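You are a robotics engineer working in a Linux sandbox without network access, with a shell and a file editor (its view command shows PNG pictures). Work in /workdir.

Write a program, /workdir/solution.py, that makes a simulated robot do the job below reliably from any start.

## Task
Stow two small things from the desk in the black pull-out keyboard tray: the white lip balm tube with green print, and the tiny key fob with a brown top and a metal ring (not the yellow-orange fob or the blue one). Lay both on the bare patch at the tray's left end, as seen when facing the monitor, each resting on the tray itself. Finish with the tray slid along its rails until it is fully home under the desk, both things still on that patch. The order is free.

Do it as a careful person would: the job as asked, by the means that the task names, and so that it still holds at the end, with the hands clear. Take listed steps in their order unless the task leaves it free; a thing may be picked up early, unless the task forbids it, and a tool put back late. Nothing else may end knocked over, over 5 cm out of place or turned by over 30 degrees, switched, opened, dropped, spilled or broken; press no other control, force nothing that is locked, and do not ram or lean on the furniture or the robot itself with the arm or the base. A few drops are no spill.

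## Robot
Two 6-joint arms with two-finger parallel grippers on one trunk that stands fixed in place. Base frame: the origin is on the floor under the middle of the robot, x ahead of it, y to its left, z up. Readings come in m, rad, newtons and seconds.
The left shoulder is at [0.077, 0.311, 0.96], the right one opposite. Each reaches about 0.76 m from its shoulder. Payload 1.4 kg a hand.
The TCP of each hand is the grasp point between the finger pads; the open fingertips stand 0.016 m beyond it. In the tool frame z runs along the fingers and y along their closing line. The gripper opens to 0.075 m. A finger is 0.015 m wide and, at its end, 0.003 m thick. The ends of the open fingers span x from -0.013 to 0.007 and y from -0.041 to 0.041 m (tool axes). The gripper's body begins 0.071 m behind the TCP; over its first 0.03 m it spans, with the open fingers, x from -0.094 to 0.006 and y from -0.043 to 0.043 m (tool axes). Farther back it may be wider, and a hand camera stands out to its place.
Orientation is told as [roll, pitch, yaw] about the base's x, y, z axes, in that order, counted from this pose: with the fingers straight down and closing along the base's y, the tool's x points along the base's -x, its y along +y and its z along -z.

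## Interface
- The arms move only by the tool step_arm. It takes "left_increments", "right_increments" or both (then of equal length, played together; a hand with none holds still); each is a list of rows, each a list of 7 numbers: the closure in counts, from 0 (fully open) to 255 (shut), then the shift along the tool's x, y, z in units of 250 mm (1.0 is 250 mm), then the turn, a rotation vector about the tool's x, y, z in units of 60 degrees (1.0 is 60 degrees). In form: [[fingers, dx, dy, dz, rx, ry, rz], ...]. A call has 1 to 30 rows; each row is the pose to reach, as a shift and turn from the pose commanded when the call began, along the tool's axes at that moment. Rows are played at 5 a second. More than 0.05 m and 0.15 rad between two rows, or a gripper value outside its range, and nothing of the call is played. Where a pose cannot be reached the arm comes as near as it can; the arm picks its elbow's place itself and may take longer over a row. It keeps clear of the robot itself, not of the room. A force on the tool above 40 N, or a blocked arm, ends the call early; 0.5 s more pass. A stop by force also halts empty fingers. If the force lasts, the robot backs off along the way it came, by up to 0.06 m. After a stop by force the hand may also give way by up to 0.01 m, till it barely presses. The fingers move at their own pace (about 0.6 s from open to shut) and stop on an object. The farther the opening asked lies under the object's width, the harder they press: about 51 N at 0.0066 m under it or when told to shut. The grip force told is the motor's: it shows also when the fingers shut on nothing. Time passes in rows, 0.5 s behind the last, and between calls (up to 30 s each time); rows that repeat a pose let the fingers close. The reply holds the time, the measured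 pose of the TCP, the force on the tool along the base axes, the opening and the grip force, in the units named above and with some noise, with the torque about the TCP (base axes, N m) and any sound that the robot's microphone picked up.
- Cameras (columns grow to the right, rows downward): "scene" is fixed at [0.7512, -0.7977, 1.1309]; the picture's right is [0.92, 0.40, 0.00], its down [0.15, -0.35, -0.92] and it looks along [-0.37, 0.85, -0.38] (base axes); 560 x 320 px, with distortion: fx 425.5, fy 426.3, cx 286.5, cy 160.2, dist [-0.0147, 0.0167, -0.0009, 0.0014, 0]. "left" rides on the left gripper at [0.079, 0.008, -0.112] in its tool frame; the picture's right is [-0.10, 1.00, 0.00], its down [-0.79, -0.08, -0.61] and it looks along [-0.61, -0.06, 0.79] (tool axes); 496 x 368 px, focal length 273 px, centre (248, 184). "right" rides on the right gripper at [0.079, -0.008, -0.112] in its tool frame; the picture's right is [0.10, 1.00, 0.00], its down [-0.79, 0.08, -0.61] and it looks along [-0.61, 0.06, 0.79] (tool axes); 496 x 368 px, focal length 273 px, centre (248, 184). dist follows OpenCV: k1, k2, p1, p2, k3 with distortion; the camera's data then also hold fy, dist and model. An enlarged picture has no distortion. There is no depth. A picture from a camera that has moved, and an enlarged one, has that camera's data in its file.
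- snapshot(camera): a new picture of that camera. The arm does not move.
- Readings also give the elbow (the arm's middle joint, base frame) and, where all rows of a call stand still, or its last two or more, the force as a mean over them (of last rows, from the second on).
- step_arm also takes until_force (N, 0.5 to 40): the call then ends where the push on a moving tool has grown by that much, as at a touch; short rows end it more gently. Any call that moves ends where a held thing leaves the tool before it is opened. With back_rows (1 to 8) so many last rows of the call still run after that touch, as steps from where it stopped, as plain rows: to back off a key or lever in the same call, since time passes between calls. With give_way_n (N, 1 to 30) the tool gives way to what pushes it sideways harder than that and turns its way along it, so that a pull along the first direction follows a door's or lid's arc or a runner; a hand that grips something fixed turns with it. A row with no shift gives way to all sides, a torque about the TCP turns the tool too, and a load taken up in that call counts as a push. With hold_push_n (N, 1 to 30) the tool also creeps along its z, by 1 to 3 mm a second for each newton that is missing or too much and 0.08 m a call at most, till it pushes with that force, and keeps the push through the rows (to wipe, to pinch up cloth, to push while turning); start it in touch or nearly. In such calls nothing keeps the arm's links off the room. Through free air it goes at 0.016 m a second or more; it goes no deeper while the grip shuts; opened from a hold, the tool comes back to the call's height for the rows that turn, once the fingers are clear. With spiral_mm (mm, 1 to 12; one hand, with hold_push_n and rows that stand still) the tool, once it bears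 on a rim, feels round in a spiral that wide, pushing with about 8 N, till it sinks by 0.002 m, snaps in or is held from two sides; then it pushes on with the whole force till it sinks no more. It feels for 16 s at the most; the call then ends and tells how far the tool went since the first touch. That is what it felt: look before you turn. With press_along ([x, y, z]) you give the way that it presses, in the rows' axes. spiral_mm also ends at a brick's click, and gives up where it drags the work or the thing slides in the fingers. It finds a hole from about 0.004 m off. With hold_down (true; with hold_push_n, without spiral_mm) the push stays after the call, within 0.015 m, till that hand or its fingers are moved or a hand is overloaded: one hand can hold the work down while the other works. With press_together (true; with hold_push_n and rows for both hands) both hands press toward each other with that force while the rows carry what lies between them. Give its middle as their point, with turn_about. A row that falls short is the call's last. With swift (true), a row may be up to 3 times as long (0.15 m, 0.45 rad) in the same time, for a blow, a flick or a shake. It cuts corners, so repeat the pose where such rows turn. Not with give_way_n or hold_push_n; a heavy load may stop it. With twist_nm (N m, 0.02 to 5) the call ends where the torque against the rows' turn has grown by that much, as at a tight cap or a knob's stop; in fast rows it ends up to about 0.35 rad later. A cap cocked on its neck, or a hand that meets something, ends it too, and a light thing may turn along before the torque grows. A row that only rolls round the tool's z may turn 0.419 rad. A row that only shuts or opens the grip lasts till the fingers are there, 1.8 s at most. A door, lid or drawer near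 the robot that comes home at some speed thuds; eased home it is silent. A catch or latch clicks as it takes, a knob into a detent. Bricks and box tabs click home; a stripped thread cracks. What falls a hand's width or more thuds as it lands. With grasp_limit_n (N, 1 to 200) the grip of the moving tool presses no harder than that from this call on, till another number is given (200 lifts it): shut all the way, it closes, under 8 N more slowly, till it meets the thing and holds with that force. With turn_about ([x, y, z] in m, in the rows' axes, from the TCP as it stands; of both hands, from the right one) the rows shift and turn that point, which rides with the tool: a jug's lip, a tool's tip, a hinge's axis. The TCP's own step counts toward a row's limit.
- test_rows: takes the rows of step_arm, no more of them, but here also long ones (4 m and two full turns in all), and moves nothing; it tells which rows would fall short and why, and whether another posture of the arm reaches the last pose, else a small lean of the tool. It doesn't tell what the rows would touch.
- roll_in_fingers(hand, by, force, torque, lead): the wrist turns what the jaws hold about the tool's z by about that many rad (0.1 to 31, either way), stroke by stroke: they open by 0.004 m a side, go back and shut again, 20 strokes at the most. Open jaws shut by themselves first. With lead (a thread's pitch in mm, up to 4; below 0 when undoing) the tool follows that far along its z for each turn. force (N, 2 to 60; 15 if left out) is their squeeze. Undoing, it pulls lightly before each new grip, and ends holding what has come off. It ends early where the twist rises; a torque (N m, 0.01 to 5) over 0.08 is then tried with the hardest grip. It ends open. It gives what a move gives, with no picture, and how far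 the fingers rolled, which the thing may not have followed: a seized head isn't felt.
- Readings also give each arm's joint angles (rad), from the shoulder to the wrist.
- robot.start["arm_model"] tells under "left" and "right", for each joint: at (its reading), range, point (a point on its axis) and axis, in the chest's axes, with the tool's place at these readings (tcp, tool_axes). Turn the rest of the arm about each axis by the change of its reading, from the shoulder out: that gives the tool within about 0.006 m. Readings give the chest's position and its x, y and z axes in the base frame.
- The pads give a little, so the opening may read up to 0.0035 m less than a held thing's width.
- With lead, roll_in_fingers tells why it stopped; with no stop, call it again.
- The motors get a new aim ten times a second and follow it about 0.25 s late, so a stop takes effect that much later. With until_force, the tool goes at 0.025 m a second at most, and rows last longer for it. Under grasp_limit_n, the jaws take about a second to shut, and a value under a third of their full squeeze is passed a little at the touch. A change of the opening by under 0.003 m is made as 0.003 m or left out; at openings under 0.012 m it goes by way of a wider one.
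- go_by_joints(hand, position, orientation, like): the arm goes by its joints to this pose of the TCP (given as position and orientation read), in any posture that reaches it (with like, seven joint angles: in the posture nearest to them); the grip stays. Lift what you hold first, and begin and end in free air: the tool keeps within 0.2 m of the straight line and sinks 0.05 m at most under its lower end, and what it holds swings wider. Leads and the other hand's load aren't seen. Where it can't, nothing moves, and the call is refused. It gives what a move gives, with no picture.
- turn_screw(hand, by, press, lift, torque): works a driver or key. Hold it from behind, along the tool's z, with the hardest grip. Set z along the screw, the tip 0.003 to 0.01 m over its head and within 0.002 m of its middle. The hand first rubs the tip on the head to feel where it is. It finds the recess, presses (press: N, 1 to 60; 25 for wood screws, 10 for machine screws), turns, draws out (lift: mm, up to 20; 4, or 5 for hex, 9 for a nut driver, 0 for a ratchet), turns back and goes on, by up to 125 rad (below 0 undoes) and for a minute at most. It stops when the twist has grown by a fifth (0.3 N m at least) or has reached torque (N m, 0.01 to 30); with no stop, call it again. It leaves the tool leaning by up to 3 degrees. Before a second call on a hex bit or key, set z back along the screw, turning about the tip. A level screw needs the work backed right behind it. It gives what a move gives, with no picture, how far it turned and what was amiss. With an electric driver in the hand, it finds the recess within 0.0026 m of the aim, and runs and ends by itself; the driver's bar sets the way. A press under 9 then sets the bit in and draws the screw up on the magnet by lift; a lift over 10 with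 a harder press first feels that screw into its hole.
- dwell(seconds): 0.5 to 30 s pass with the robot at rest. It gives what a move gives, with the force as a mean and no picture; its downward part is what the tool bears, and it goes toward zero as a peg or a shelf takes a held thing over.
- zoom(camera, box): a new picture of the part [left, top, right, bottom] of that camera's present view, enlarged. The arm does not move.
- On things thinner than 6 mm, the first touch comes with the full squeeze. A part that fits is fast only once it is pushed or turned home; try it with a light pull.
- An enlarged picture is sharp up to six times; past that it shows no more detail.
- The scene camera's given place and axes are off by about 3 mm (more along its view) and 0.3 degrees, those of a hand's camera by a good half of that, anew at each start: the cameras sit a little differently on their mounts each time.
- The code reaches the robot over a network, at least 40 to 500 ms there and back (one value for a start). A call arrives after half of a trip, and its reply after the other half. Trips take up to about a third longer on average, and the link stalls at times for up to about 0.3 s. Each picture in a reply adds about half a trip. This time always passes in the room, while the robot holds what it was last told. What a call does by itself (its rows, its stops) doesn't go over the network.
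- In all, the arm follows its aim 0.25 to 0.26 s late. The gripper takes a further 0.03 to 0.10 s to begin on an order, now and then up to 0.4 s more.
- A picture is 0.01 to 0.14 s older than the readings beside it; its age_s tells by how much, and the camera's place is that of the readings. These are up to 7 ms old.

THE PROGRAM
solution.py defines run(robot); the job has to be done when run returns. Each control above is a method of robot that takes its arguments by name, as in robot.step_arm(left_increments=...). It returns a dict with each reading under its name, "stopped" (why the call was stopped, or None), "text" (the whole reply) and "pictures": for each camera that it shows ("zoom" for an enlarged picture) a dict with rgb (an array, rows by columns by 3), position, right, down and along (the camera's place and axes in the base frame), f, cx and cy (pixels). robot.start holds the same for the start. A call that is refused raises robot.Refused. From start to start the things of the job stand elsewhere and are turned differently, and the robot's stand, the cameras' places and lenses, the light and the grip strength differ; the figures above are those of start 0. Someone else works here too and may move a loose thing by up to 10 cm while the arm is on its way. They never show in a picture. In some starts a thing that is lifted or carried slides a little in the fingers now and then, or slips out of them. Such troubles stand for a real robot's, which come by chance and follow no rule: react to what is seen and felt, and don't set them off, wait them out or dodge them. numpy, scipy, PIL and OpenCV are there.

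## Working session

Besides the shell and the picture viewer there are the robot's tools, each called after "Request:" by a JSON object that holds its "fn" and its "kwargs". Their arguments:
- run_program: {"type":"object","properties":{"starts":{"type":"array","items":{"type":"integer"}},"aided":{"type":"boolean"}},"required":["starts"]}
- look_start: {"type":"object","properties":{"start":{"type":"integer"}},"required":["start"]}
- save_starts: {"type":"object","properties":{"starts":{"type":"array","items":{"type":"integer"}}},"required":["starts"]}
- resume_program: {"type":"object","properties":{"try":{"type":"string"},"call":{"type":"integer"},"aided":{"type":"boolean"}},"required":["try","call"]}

Start 0 reads:
clock: 0.0
left_position: [0.2628, 0.4538, 0.9649]
left_orientation: [-0.007, 0.019, 0.002]
left_force: [0.0, -0.7, -0.1]
left_moment: [0.04, -0.01, -0.01]
left_gripper_width: 0.075
left_finger_force: 0.0
left_joint angles: [-0.555, 0.093, 0.0, 1.794, 1.276, 1.576, -0.553]
left_elbow: [0.0979, 0.3229, 1.223]
right_position: [0.366, -0.1482, 0.911]
right_orientation: [0.01, -0.004, 0.002]
right_force: [-0.1, 1.3, 0.0]
right_moment: [-0.01, -0.01, 0.0]
right_gripper_width: 0.075
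right_finger_force: 0.0
right_joint angles: [0.407, 0.438, 0.0, 1.566, 1.133, 1.562, 0.403]
right_elbow: [0.1809, -0.2478, 1.199]
chest position: [-0.0, -0.0, 0.9601]
chest axes: [[1.0, 0.0, 0.0], [0.0, 1.0, 0.0], [0.0, 0.0, 1.0]]
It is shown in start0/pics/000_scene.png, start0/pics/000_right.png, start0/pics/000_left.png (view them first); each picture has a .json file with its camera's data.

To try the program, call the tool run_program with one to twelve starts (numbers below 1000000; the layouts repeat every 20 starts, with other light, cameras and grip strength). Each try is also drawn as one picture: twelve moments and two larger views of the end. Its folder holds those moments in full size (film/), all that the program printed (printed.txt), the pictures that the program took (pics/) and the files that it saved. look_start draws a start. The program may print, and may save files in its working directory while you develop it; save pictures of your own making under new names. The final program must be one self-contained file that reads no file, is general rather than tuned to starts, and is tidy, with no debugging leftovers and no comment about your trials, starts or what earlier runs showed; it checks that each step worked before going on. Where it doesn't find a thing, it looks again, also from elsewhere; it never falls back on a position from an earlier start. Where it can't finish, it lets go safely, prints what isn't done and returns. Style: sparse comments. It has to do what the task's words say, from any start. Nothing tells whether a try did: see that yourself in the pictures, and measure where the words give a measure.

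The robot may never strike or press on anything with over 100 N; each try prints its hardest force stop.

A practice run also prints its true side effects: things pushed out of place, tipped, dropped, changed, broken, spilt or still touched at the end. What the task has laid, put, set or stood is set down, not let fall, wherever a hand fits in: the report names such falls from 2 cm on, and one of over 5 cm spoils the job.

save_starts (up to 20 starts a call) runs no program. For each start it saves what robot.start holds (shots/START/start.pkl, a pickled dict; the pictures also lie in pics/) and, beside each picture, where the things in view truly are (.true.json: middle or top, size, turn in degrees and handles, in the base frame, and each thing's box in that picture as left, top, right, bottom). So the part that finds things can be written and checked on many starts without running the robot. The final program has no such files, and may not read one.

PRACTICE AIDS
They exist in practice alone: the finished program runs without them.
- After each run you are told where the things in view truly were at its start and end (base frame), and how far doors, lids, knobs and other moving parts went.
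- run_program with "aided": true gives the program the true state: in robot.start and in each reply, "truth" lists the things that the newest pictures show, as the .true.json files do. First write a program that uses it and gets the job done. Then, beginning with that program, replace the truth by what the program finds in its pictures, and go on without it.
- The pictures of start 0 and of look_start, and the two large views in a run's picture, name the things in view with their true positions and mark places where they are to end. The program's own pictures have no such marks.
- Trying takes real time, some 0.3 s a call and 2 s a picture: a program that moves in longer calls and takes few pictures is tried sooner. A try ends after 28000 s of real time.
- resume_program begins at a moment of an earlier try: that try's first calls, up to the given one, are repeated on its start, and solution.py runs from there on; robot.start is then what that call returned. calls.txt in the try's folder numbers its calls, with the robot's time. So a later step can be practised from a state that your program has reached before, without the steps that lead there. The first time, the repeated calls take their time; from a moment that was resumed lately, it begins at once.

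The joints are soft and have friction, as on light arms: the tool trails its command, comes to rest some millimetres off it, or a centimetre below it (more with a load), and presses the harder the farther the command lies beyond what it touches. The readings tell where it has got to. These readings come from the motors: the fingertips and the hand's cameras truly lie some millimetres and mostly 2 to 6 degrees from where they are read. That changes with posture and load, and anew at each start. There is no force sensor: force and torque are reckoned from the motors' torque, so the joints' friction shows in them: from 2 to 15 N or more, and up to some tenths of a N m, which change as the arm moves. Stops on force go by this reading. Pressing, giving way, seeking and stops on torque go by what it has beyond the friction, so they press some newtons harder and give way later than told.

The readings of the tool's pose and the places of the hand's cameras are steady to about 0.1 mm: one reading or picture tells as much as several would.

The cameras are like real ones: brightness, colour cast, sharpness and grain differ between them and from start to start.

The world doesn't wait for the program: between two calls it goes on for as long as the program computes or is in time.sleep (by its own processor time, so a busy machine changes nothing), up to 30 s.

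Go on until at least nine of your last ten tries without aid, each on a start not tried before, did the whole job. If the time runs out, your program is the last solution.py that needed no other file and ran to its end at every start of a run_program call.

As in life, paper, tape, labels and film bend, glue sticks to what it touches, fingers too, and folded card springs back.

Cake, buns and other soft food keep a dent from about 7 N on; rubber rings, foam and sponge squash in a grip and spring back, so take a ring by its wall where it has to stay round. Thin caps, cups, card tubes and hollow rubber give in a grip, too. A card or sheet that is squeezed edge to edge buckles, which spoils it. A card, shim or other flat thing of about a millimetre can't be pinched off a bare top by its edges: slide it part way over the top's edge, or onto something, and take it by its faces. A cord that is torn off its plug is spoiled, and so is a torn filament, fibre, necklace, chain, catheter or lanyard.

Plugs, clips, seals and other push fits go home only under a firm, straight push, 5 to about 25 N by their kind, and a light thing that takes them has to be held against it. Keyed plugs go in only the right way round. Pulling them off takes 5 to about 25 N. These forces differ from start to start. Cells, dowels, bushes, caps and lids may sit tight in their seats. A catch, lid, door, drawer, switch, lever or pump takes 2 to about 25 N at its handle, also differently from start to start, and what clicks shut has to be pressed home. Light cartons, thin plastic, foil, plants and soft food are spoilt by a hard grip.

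```bash
cd /workdir; ls -laR . | head -50; cat start0/pics/*.json; nproc; python3 -c "import cv2, scipy, numpy; print(cv2.__version__, scipy.__version__, numpy.__version__)"
```

```text
.:
total 16
drwxr-xr-x  4 agent agent 4096 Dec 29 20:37 .
drwxr-xr-x 22 root  root  4096 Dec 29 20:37 ..
drwxr-xr-x  2 agent agent 4096 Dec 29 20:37 pics
drwxr-xr-x  3 agent agent 4096 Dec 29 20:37 start0

./pics:
total 8
drwxr-xr-x 2 agent agent 4096 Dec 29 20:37 .
drwxr-xr-x 4 agent agent 4096 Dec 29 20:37 ..

./start0:
total 12
drwxr-xr-x 3 agent agent 4096 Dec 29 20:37 .
drwxr-xr-x 4 agent agent 4096 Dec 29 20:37 ..
drwxr-xr-x 2 agent agent 4096 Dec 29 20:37 pics

./start0/pics:
total 856
drwxr-xr-x 2 agent agent   4096 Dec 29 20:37 .
drwxr-xr-x 3 agent agent   4096 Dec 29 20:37 ..
-rw-r--r-- 1 agent agent    197 Jan  1  1970 000_left.json
-rw-r--r-- 1 agent agent 275653 Jan  1  1970 000_left.png
-rw-r--r-- 1 agent agent    197 Jan  1  1970 000_right.json
-rw-r--r-- 1 agent agent 276669 Jan  1  1970 000_right.png
-rw-r--r-- 1 agent agent    276 Jan  1  1970 000_scene.json
-rw-r--r-- 1 agent agent 296204 Jan  1  1970 000_scene.png
{"position": [0.186, 0.4619, 1.0788], "right": [0.096, 0.9954, -0.0083], "down": [0.7977, -0.0719, 0.5987], "along": [0.5953, -0.0641, -0.801], "f": 272.8, "cx": 248.0, "cy": 184.0, "age_s": 0.042}{"position": [0.2864, -0.1582, 1.0231], "right": [-0.0987, 0.995, 0.0094], "down": [0.7838, 0.0719, 0.6168], "along": [0.6131, 0.0683, -0.7871], "f": 272.8, "cx": 248.0, "cy": 184.0, "age_s": 0.05}{"position": [0.7512, -0.7977, 1.1309], "right": [0.9157, 0.402, 0.0], "down": [0.1534, -0.3495, -0.9243], "along": [-0.3715, 0.8463, -0.3817], "f": 425.5, "cx": 286.5, "cy": 160.2, "fy": 426.3, "dist": [-0.0147, 0.0167, -0.0009, 0.0014, 0], "model": "radial", "age_s": 0.031}2
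4.12.0 1.16.1 2.3.5
```

View /workdir/start0/pics/000_scene.png

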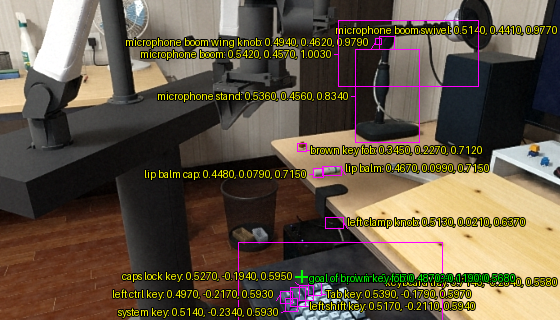

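View /workdir/start0/pics/000_right.png

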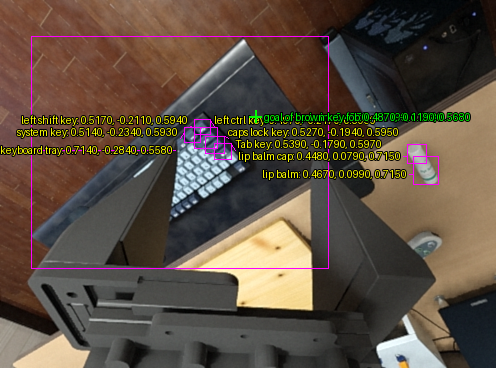

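View /workdir/start0/pics/000_left.png

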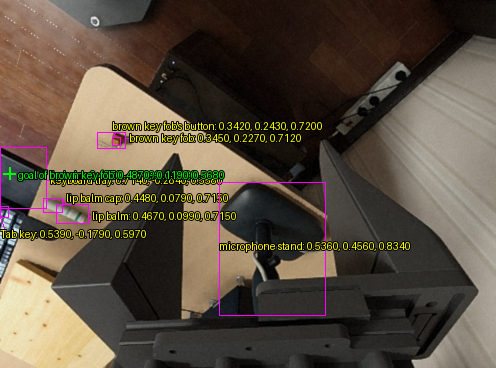

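Request:
{"fn": "save_starts", "kwargs": {"starts": [0,1,2,3,4,5,6,7,8,9,10,11,12,13,14,15,16,17,18,19]}}

```text
shots/0: start.pkl, pics/000_scene.true.json, pics/000_right.true.json, pics/000_left.true.json
shots/1: start.pkl, pics/000_scene.true.json, pics/000_right.true.json, pics/000_left.true.json
shots/2: start.pkl, pics/000_scene.true.json, pics/000_right.true.json, pics/000_left.true.json
shots/3: start.pkl, pics/000_scene.true.json, pics/000_right.true.json, pics/000_left.true.json
shots/4: start.pkl, pics/000_scene.true.json, pics/000_right.true.json, pics/000_left.true.json
shots/5: start.pkl, pics/000_scene.true.json, pics/000_right.true.json, pics/000_left.true.json
shots/6: start.pkl, pics/000_scene.true.json, pics/000_right.true.json, pics/000_left.true.json
shots/7: start.pkl, pics/000_scene.true.json, pics/000_right.true.json, pics/000_left.true.json
shots/8: start.pkl, pics/000_scene.true.json, pics/000_right.true.json, pics/000_left.true.json
shots/9: start.pkl, pics/000_scene.true.json, pics/000_right.true.json, pics/000_left.true.json
shots/10: start.pkl, pics/000_scene.true.json, pics/000_right.true.json, pics/000_left.true.json
shots/11: start.pkl, pics/000_scene.true.json, pics/000_right.true.json, pics/000_left.true.json
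shots/12: start.pkl, pics/000_scene.true.json, pics/000_right.true.json, pics/000_left.true.json
shots/13: start.pkl, pics/000_scene.true.json, pics/000_right.true.json, pics/000_left.true.json
shots/14: start.pkl, pics/000_scene.true.json, pics/000_right.true.json, pics/000_left.true.json
shots/15: start.pkl, pics/000_scene.true.json, pics/000_right.true.json, pics/000_left.true.json
shots/16: start.pkl, pics/000_scene.true.json, pics/000_right.true.json, pics/000_left.true.json
shots/17: start.pkl, pics/000_scene.true.json, pics/000_right.true.json, pics/000_left.true.json
shots/18: start.pkl, pics/000_scene.true.json, pics/000_right.true.json, pics/000_left.true.json
shots/19: start.pkl, pics/000_scene.true.json, pics/000_right.true.json, pics/000_left.true.json
```

```bash
cd /workdir; ls shots/0 shots/0/pics; for c in scene right left; do python3 -m json.tool --compact shots/0/pics/000_$c.true.json; echo; done; python3 -c "
import pickle
s=pickle.load(open('shots/0/start.pkl','rb'))
for k,v in s.items():
    if k=='pictures':
        for c,p in v.items(): print(c,{a:(b.shape if a=='rgb' else b) for a,b in p.items()})
    else: print(k,repr(v))
"
```

```text
shots/0:
pics
start.pkl

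shots/0/pics:
000_left.json
000_left.png
000_left.true.json
000_right.json
000_right.png
000_right.true.json
000_scene.json
000_scene.png
000_scene.true.json
{"time_s":0.0,"things":[{"name":"lip balm","centre":[0.467,0.099,0.715],"size":[0.016,0.016,0.06],"yaw":-45.0,"tilt":90,"foot_top_z":[0.705,0.725],"box":[322,166,341,175]},{"name":"keyboard tray","top":[0.487,-0.119,0.568],"size":[0.104,0.18],"yaw":-45.0},{"name":"brown key fob","centre":[0.345,0.227,0.712],"size":[0.038,0.035,0.012],"yaw":57.0,"tilt":3,"foot_top_z":[0.705,0.719],"box":[297,143,306,151]},{"name":"keyboard tray","centre":[0.714,-0.284,0.558],"handles":[[0.409,-0.199,0.558]],"moves":"slides","axis":[-0.71,-0.71,0.0],"now":0.24,"shut_open":[0.0,0.24],"box":[238,242,442,324]},{"name":"microphone boom wing knob","centre":[0.494,0.462,0.979],"handles":[[0.493,0.462,0.979]],"moves":"turns","axis":[-0.71,0.71,0.0],"pivot":[0.514,0.441,0.979],"now":0.0,"shut_open":[0.0,90.0],"box":[375,38,381,44]},{"name":"microphone boom swivel","centre":[0.514,0.441,0.977],"moves":"turns","axis":[0.0,0.0,1.0],"pivot":[0.514,0.441,0.961],"now":-0.0,"shut_open":[0.0,60.0],"box":[379,36,394,49]},{"name":"microphone boom","centre":[0.542,0.457,1.003],"handles":[[0.432,0.368,1.007]],"moves":"turns","axis":[0.71,-0.71,0.0],"pivot":[0.514,0.441,0.979],"now":-0.0,"shut_open":[0.0,35.0],"box":[338,20,478,86]},{"name":"lip balm cap","centre":[0.448,0.079,0.715],"size":[0.017,0.016,0.021],"yaw":-45.0,"tilt":90,"foot_top_z":[0.705,0.725],"box":[313,168,323,177]},{"name":"brown key fob's button","centre":[0.342,0.243,0.72],"handles":[[0.342,0.243,0.723]],"moves":"slides","axis":[0.05,-0.03,-1.0],"now":-0.0,"shut_open":[0.0,0.004]},{"name":"microphone stand","centre":[0.536,0.456,0.834],"size":[0.114,0.184,0.254],"yaw":-45.0,"tilt":0,"foot_top_z":[0.707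,0.961],"box":[355,49,419,142]},{"name":"left ctrl key","centre":[0.497,-0.217,0.593],"handles":[[0.497,-0.217,0.598]],"moves":"slides","axis":[0.0,0.0,-1.0],"now":-0.0,"shut_open":[0.0,0.004],"box":[280,291,292,303]},{"name":"left clamp knob","centre":[0.513,0.021,0.637],"handles":[[0.513,0.021,0.629]],"moves":"turns","axis":[0.0,0.0,1.0],"pivot":[0.513,0.021,0.63],"now":0.0,"shut_open":[0.0,90.0],"box":[325,217,343,228]},{"name":"left shift key","centre":[0.517,-0.211,0.594],"handles":[[0.517,-0.211,0.599]],"moves":"slides","axis":[0.0,0.0,-1.0],"now":-0.0,"shut_open":[0.0,0.004],"box":[290,287,305,306]},{"name":"caps lock key","centre":[0.527,-0.194,0.595],"handles":[[0.527,-0.194,0.6]],"moves":"slides","axis":[0.0,0.0,-1.0],"now":-0.0,"shut_open":[0.0,0.004],"box":[299,285,313,300]},{"name":"Tab key","centre":[0.539,-0.179,0.597],"handles":[[0.539,-0.179,0.602]],"moves":"slides","axis":[0.0,0.0,-1.0],"now":-0.0,"shut_open":[0.0,0.004],"box":[308,282,321,295]},{"name":"system key","centre":[0.514,-0.234,0.593],"handles":[[0.513,-0.234,0.598]],"moves":"slides","axis":[0.0,0.0,-1.0],"now":-0.0,"shut_open":[0.0,0.004],"box":[285,298,297,311]}]}

{"time_s":0.0,"things":[{"name":"lip balm","centre":[0.467,0.099,0.715],"size":[0.016,0.016,0.06],"yaw":-45.0,"tilt":90,"foot_top_z":[0.705,0.725],"box":[413,156,438,184]},{"name":"keyboard tray","top":[0.487,-0.119,0.568],"size":[0.104,0.18],"yaw":-45.0},{"name":"brown key fob","centre":[0.345,0.227,0.712],"size":[0.038,0.035,0.012],"yaw":57.0,"tilt":3,"foot_top_z":[0.705,0.719]},{"name":"keyboard tray","centre":[0.714,-0.284,0.558],"handles":[[0.409,-0.199,0.558]],"moves":"slides","axis":[-0.71,-0.71,0.0],"now":0.24,"shut_open":[0.0,0.24],"box":[31,36,328,268]},{"name":"microphone boom wing knob","centre":[0.494,0.462,0.979],"handles":[[0.493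,0.462,0.979]],"moves":"turns","axis":[-0.71,0.71,0.0],"pivot":[0.514,0.441,0.979],"now":0.0,"shut_open":[0.0,90.0]},{"name":"microphone boom swivel","centre":[0.514,0.441,0.977],"moves":"turns","axis":[0.0,0.0,1.0],"pivot":[0.514,0.441,0.961],"now":-0.0,"shut_open":[0.0,60.0]},{"name":"microphone boom","centre":[0.542,0.457,1.003],"handles":[[0.432,0.368,1.007]],"moves":"turns","axis":[0.71,-0.71,0.0],"pivot":[0.514,0.441,0.979],"now":-0.0,"shut_open":[0.0,35.0]},{"name":"lip balm cap","centre":[0.448,0.079,0.715],"size":[0.017,0.016,0.021],"yaw":-45.0,"tilt":90,"foot_top_z":[0.705,0.725],"box":[407,144,426,163]},{"name":"brown key fob's button","centre":[0.342,0.243,0.72],"handles":[[0.342,0.243,0.723]],"moves":"slides","axis":[0.05,-0.03,-1.0],"now":-0.0,"shut_open":[0.0,0.004]},{"name":"microphone stand","centre":[0.536,0.456,0.834],"size":[0.114,0.184,0.254],"yaw":-45.0,"tilt":0,"foot_top_z":[0.707,0.961]},{"name":"left ctrl key","centre":[0.497,-0.217,0.593],"handles":[[0.497,-0.217,0.598]],"moves":"slides","axis":[0.0,0.0,-1.0],"now":-0.0,"shut_open":[0.0,0.004],"box":[194,119,210,134]},{"name":"left clamp knob","centre":[0.513,0.021,0.637],"handles":[[0.513,0.021,0.629]],"moves":"turns","axis":[0.0,0.0,1.0],"pivot":[0.513,0.021,0.63],"now":0.0,"shut_open":[0.0,90.0]},{"name":"left shift key","centre":[0.517,-0.211,0.594],"handles":[[0.517,-0.211,0.599]],"moves":"slides","axis":[0.0,0.0,-1.0],"now":-0.0,"shut_open":[0.0,0.004],"box":[194,127,217,148]},{"name":"caps lock key","centre":[0.527,-0.194,0.595],"handles":[[0.527,-0.194,0.6]],"moves":"slides","axis":[0.0,0.0,-1.0],"now":-0.0,"shut_open":[0.0,0.004],"box":[205,136,224,153]},{"name":"Tab key","centre":[0.539,-0.179,0.597],"handles":[[0.539,-0.179,0.602]],"moves":"slides","axis":[0.0,0.0,-1.0],"now":-0.0,"shut_open":[0.0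,0.004],"box":[214,143,231,159]},{"name":"system key","centre":[0.514,-0.234,0.593],"handles":[[0.513,-0.234,0.598]],"moves":"slides","axis":[0.0,0.0,-1.0],"now":-0.0,"shut_open":[0.0,0.004],"box":[184,127,200,142]}]}

{"time_s":0.0,"things":[{"name":"lip balm","centre":[0.467,0.099,0.715],"size":[0.016,0.016,0.06],"yaw":-45.0,"tilt":90,"foot_top_z":[0.705,0.725],"box":[56,204,88,223]},{"name":"keyboard tray","top":[0.487,-0.119,0.568],"size":[0.104,0.18],"yaw":-45.0},{"name":"brown key fob","centre":[0.345,0.227,0.712],"size":[0.038,0.035,0.012],"yaw":57.0,"tilt":3,"foot_top_z":[0.705,0.719],"box":[97,132,125,148]},{"name":"keyboard tray","centre":[0.714,-0.284,0.558],"handles":[[0.409,-0.199,0.558]],"moves":"slides","axis":[-0.71,-0.71,0.0],"now":0.24,"shut_open":[0.0,0.24],"box":[0,147,46,208]},{"name":"microphone boom wing knob","centre":[0.494,0.462,0.979],"handles":[[0.493,0.462,0.979]],"moves":"turns","axis":[-0.71,0.71,0.0],"pivot":[0.514,0.441,0.979],"now":0.0,"shut_open":[0.0,90.0]},{"name":"microphone boom swivel","centre":[0.514,0.441,0.977],"moves":"turns","axis":[0.0,0.0,1.0],"pivot":[0.514,0.441,0.961],"now":-0.0,"shut_open":[0.0,60.0]},{"name":"microphone boom","centre":[0.542,0.457,1.003],"handles":[[0.432,0.368,1.007]],"moves":"turns","axis":[0.71,-0.71,0.0],"pivot":[0.514,0.441,0.979],"now":-0.0,"shut_open":[0.0,35.0]},{"name":"lip balm cap","centre":[0.448,0.079,0.715],"size":[0.017,0.016,0.021],"yaw":-45.0,"tilt":90,"foot_top_z":[0.705,0.725],"box":[43,198,62,212]},{"name":"brown key fob's button","centre":[0.342,0.243,0.72],"handles":[[0.342,0.243,0.723]],"moves":"slides","axis":[0.05,-0.03,-1.0],"now":-0.0,"shut_open":[0.0,0.004],"box":[112,137,120,145]},{"name":"microphone stand","centre":[0.536,0.456,0.834],"size":[0.114,0.184,0.254],"yaw":-45.0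,"tilt":0,"foot_top_z":[0.707,0.961],"box":[219,182,325,315]},{"name":"left ctrl key","centre":[0.497,-0.217,0.593],"handles":[[0.497,-0.217,0.598]],"moves":"slides","axis":[0.0,0.0,-1.0],"now":-0.0,"shut_open":[0.0,0.004]},{"name":"left clamp knob","centre":[0.513,0.021,0.637],"handles":[[0.513,0.021,0.629]],"moves":"turns","axis":[0.0,0.0,1.0],"pivot":[0.513,0.021,0.63],"now":0.0,"shut_open":[0.0,90.0]},{"name":"left shift key","centre":[0.517,-0.211,0.594],"handles":[[0.517,-0.211,0.599]],"moves":"slides","axis":[0.0,0.0,-1.0],"now":-0.0,"shut_open":[0.0,0.004]},{"name":"caps lock key","centre":[0.527,-0.194,0.595],"handles":[[0.527,-0.194,0.6]],"moves":"slides","axis":[0.0,0.0,-1.0],"now":-0.0,"shut_open":[0.0,0.004]},{"name":"Tab key","centre":[0.539,-0.179,0.597],"handles":[[0.539,-0.179,0.602]],"moves":"slides","axis":[0.0,0.0,-1.0],"now":-0.0,"shut_open":[0.0,0.004],"box":[0,206,8,217]},{"name":"system key","centre":[0.514,-0.234,0.593],"handles":[[0.513,-0.234,0.598]],"moves":"slides","axis":[0.0,0.0,-1.0],"now":-0.0,"shut_open":[0.0,0.004]}]}

stopped None
text 'clock: 0.0\nleft_position: [0.2628, 0.4538, 0.9649]\nleft_orientation: [-0.007, 0.019, 0.002]\nleft_force: [0.0, -0.7, -0.1]\nleft_moment: [0.04, -0.01, -0.01]\nleft_gripper_width: 0.075\nleft_finger_force: 0.0\nleft_joint angles: [-0.555, 0.093, 0.0, 1.794, 1.276, 1.576, -0.553]\nleft_elbow: [0.0979, 0.3229, 1.223]\nright_position: [0.366, -0.1482, 0.911]\nright_orientation: [0.01, -0.004, 0.002]\nright_force: [-0.1, 1.3, 0.0]\nright_moment: [-0.01, -0.01, 0.0]\nright_gripper_width: 0.075\nright_finger_force: 0.0\nright_joint angles: [0.407, 0.438, 0.0, 1.566, 1.133, 1.562, 0.403]\nright_elbow: [0.1809, -0.2478, 1.199]\nchest position: [-0.0, -0.0, 0.9601]\nchest axes: [[1.0, 0.0, 0.0], [0.0, 1.0, 0.0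], [0.0, 0.0, 1.0]]'
clock 0.0
left_position [0.2628, 0.4538, 0.9649]
left_orientation [-0.007, 0.019, 0.002]
left_force [0.0, -0.7, -0.1]
left_moment [0.04, -0.01, -0.01]
left_gripper_width 0.075
left_finger_force 0.0
left_joint angles [-0.555, 0.093, 0.0, 1.794, 1.276, 1.576, -0.553]
left_elbow [0.0979, 0.3229, 1.223]
right_position [0.366, -0.1482, 0.911]
right_orientation [0.01, -0.004, 0.002]
right_force [-0.1, 1.3, 0.0]
right_moment [-0.01, -0.01, 0.0]
right_gripper_width 0.075
right_finger_force 0.0
right_joint angles [0.407, 0.438, 0.0, 1.566, 1.133, 1.562, 0.403]
right_elbow [0.1809, -0.2478, 1.199]
chest position [-0.0, -0.0, 0.9601]
chest axes [[1.0, 0.0, 0.0], [0.0, 1.0, 0.0], [0.0, 0.0, 1.0]]
scene {'position': array([ 0.7512, -0.7977,  1.1309]), 'right': array([0.9157, 0.402 , 0.    ]), 'down': array([ 0.1534, -0.3495, -0.9243]), 'along': array([-0.3715,  0.8463, -0.3817]), 'f': 425.5, 'cx': 286.5, 'cy': 160.2, 'fy': 426.3, 'dist': array([-0.0147,  0.0167, -0.0009,  0.0014,  0.    ]), 'model': 'radial', 'age_s': 0.031, 'rgb': (320, 560, 3)}
right {'position': array([ 0.2864, -0.1582,  1.0231]), 'right': array([-0.0987,  0.995 ,  0.0094]), 'down': array([0.7838, 0.0719, 0.6168]), 'along': array([ 0.6131,  0.0683, -0.7871]), 'f': 272.8, 'cx': 248.0, 'cy': 184.0, 'age_s': 0.05, 'rgb': (368, 496, 3)}
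left {'position': array([0.186 , 0.4619, 1.0788]), 'right': array([ 0.096 ,  0.9954, -0.0083]), 'down': array([ 0.7977, -0.0719,  0.5987]), 'along': array([ 0.5953, -0.0641, -0.801 ]), 'f': 272.8, 'cx': 248.0, 'cy': 184.0, 'age_s': 0.042, 'rgb': (368, 496, 3)}
arm_model {'left': {'at': [-0.55501, 0.0918, 0.0, 1.79367, 1.27549, 1.57533, -0.5524], 'range': [[-2.58309, 3.01942], [-1.53589, 2.05949], [0.0, 0.0], [0.03491, 3.05433], [-1.53589, 1.53589], [0.03491, 3.10669], [-2.05949, 2.05949]], 'point': [[0.06, 0.3, -0.0409], [0.077, 0.3105, 0.0], [0.077, 0.3105, 0.0], [0.0976, 0.3233, 0.2629], [0.3114, 0.4558, 0.2441], [0.3437, 0.4759, 0.1693], [0.3095, 0.4548, 0.1348]], 'axis': [[0.0, 0.0, -1.0], [-0.5269, 0.8499, 0.0], [0.0, 0.0, 0.0], [-0.5269, 0.8499, 0.0], [-0.5269, 0.8499, 0.0], [0.8498, 0.5268, -0.0195], [0.0189, 0.0064, 0.9998]], 'slides': [False, False, False, False, False, False, False], 'tcp': [0.263, 0.4539, 0.0047], 'tool_axes': [[-0.9998, -0.0024, 0.0189], [-0.0025, 1.0, -0.0064], [-0.0189, -0.0064, -0.9998]]}, 'right': {'at': [0.40614, 0.43755, 0.0, 1.56469, 1.1322, 1.56294, 0.40369], 'range': [[-2.58309, 3.01942], [-1.53589, 2.05949], [0.0, 0.0], [0.03491, 3.05433], [-1.53589, 1.53589], [0.03491, 3.10669], [-2.05949, 2.05949]], 'point': [[0.06, -0.3, -0.0409], [0.0784, -0.2921, 0.0], [0.0784, -0.2921, 0.0], [0.1811, -0.2479, 0.2391], [0.4086, -0.15, 0.1912], [0.4454, -0.1343, 0.1174], [0.4092, -0.1495, 0.0819]], 'axis': [[0.0, 0.0, 1.0], [-0.3951, 0.9186, 0.0], [0.0, 0.0, 0.0], [-0.3951, 0.9186, 0.0], [-0.3951, 0.9186, 0.0], [-0.9186, -0.3951, -0.0071], [0.0034, 0.01, -0.9999]], 'slides': [False, False, False, False, False, False, False], 'tcp': [0.3657, -0.1483, -0.0493], 'tool_axes': [[-1.0, -0.0025, -0.0034], [-0.0025, 0.9999, 0.01], [0.0034, 0.01, -0.9999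]]}}
```

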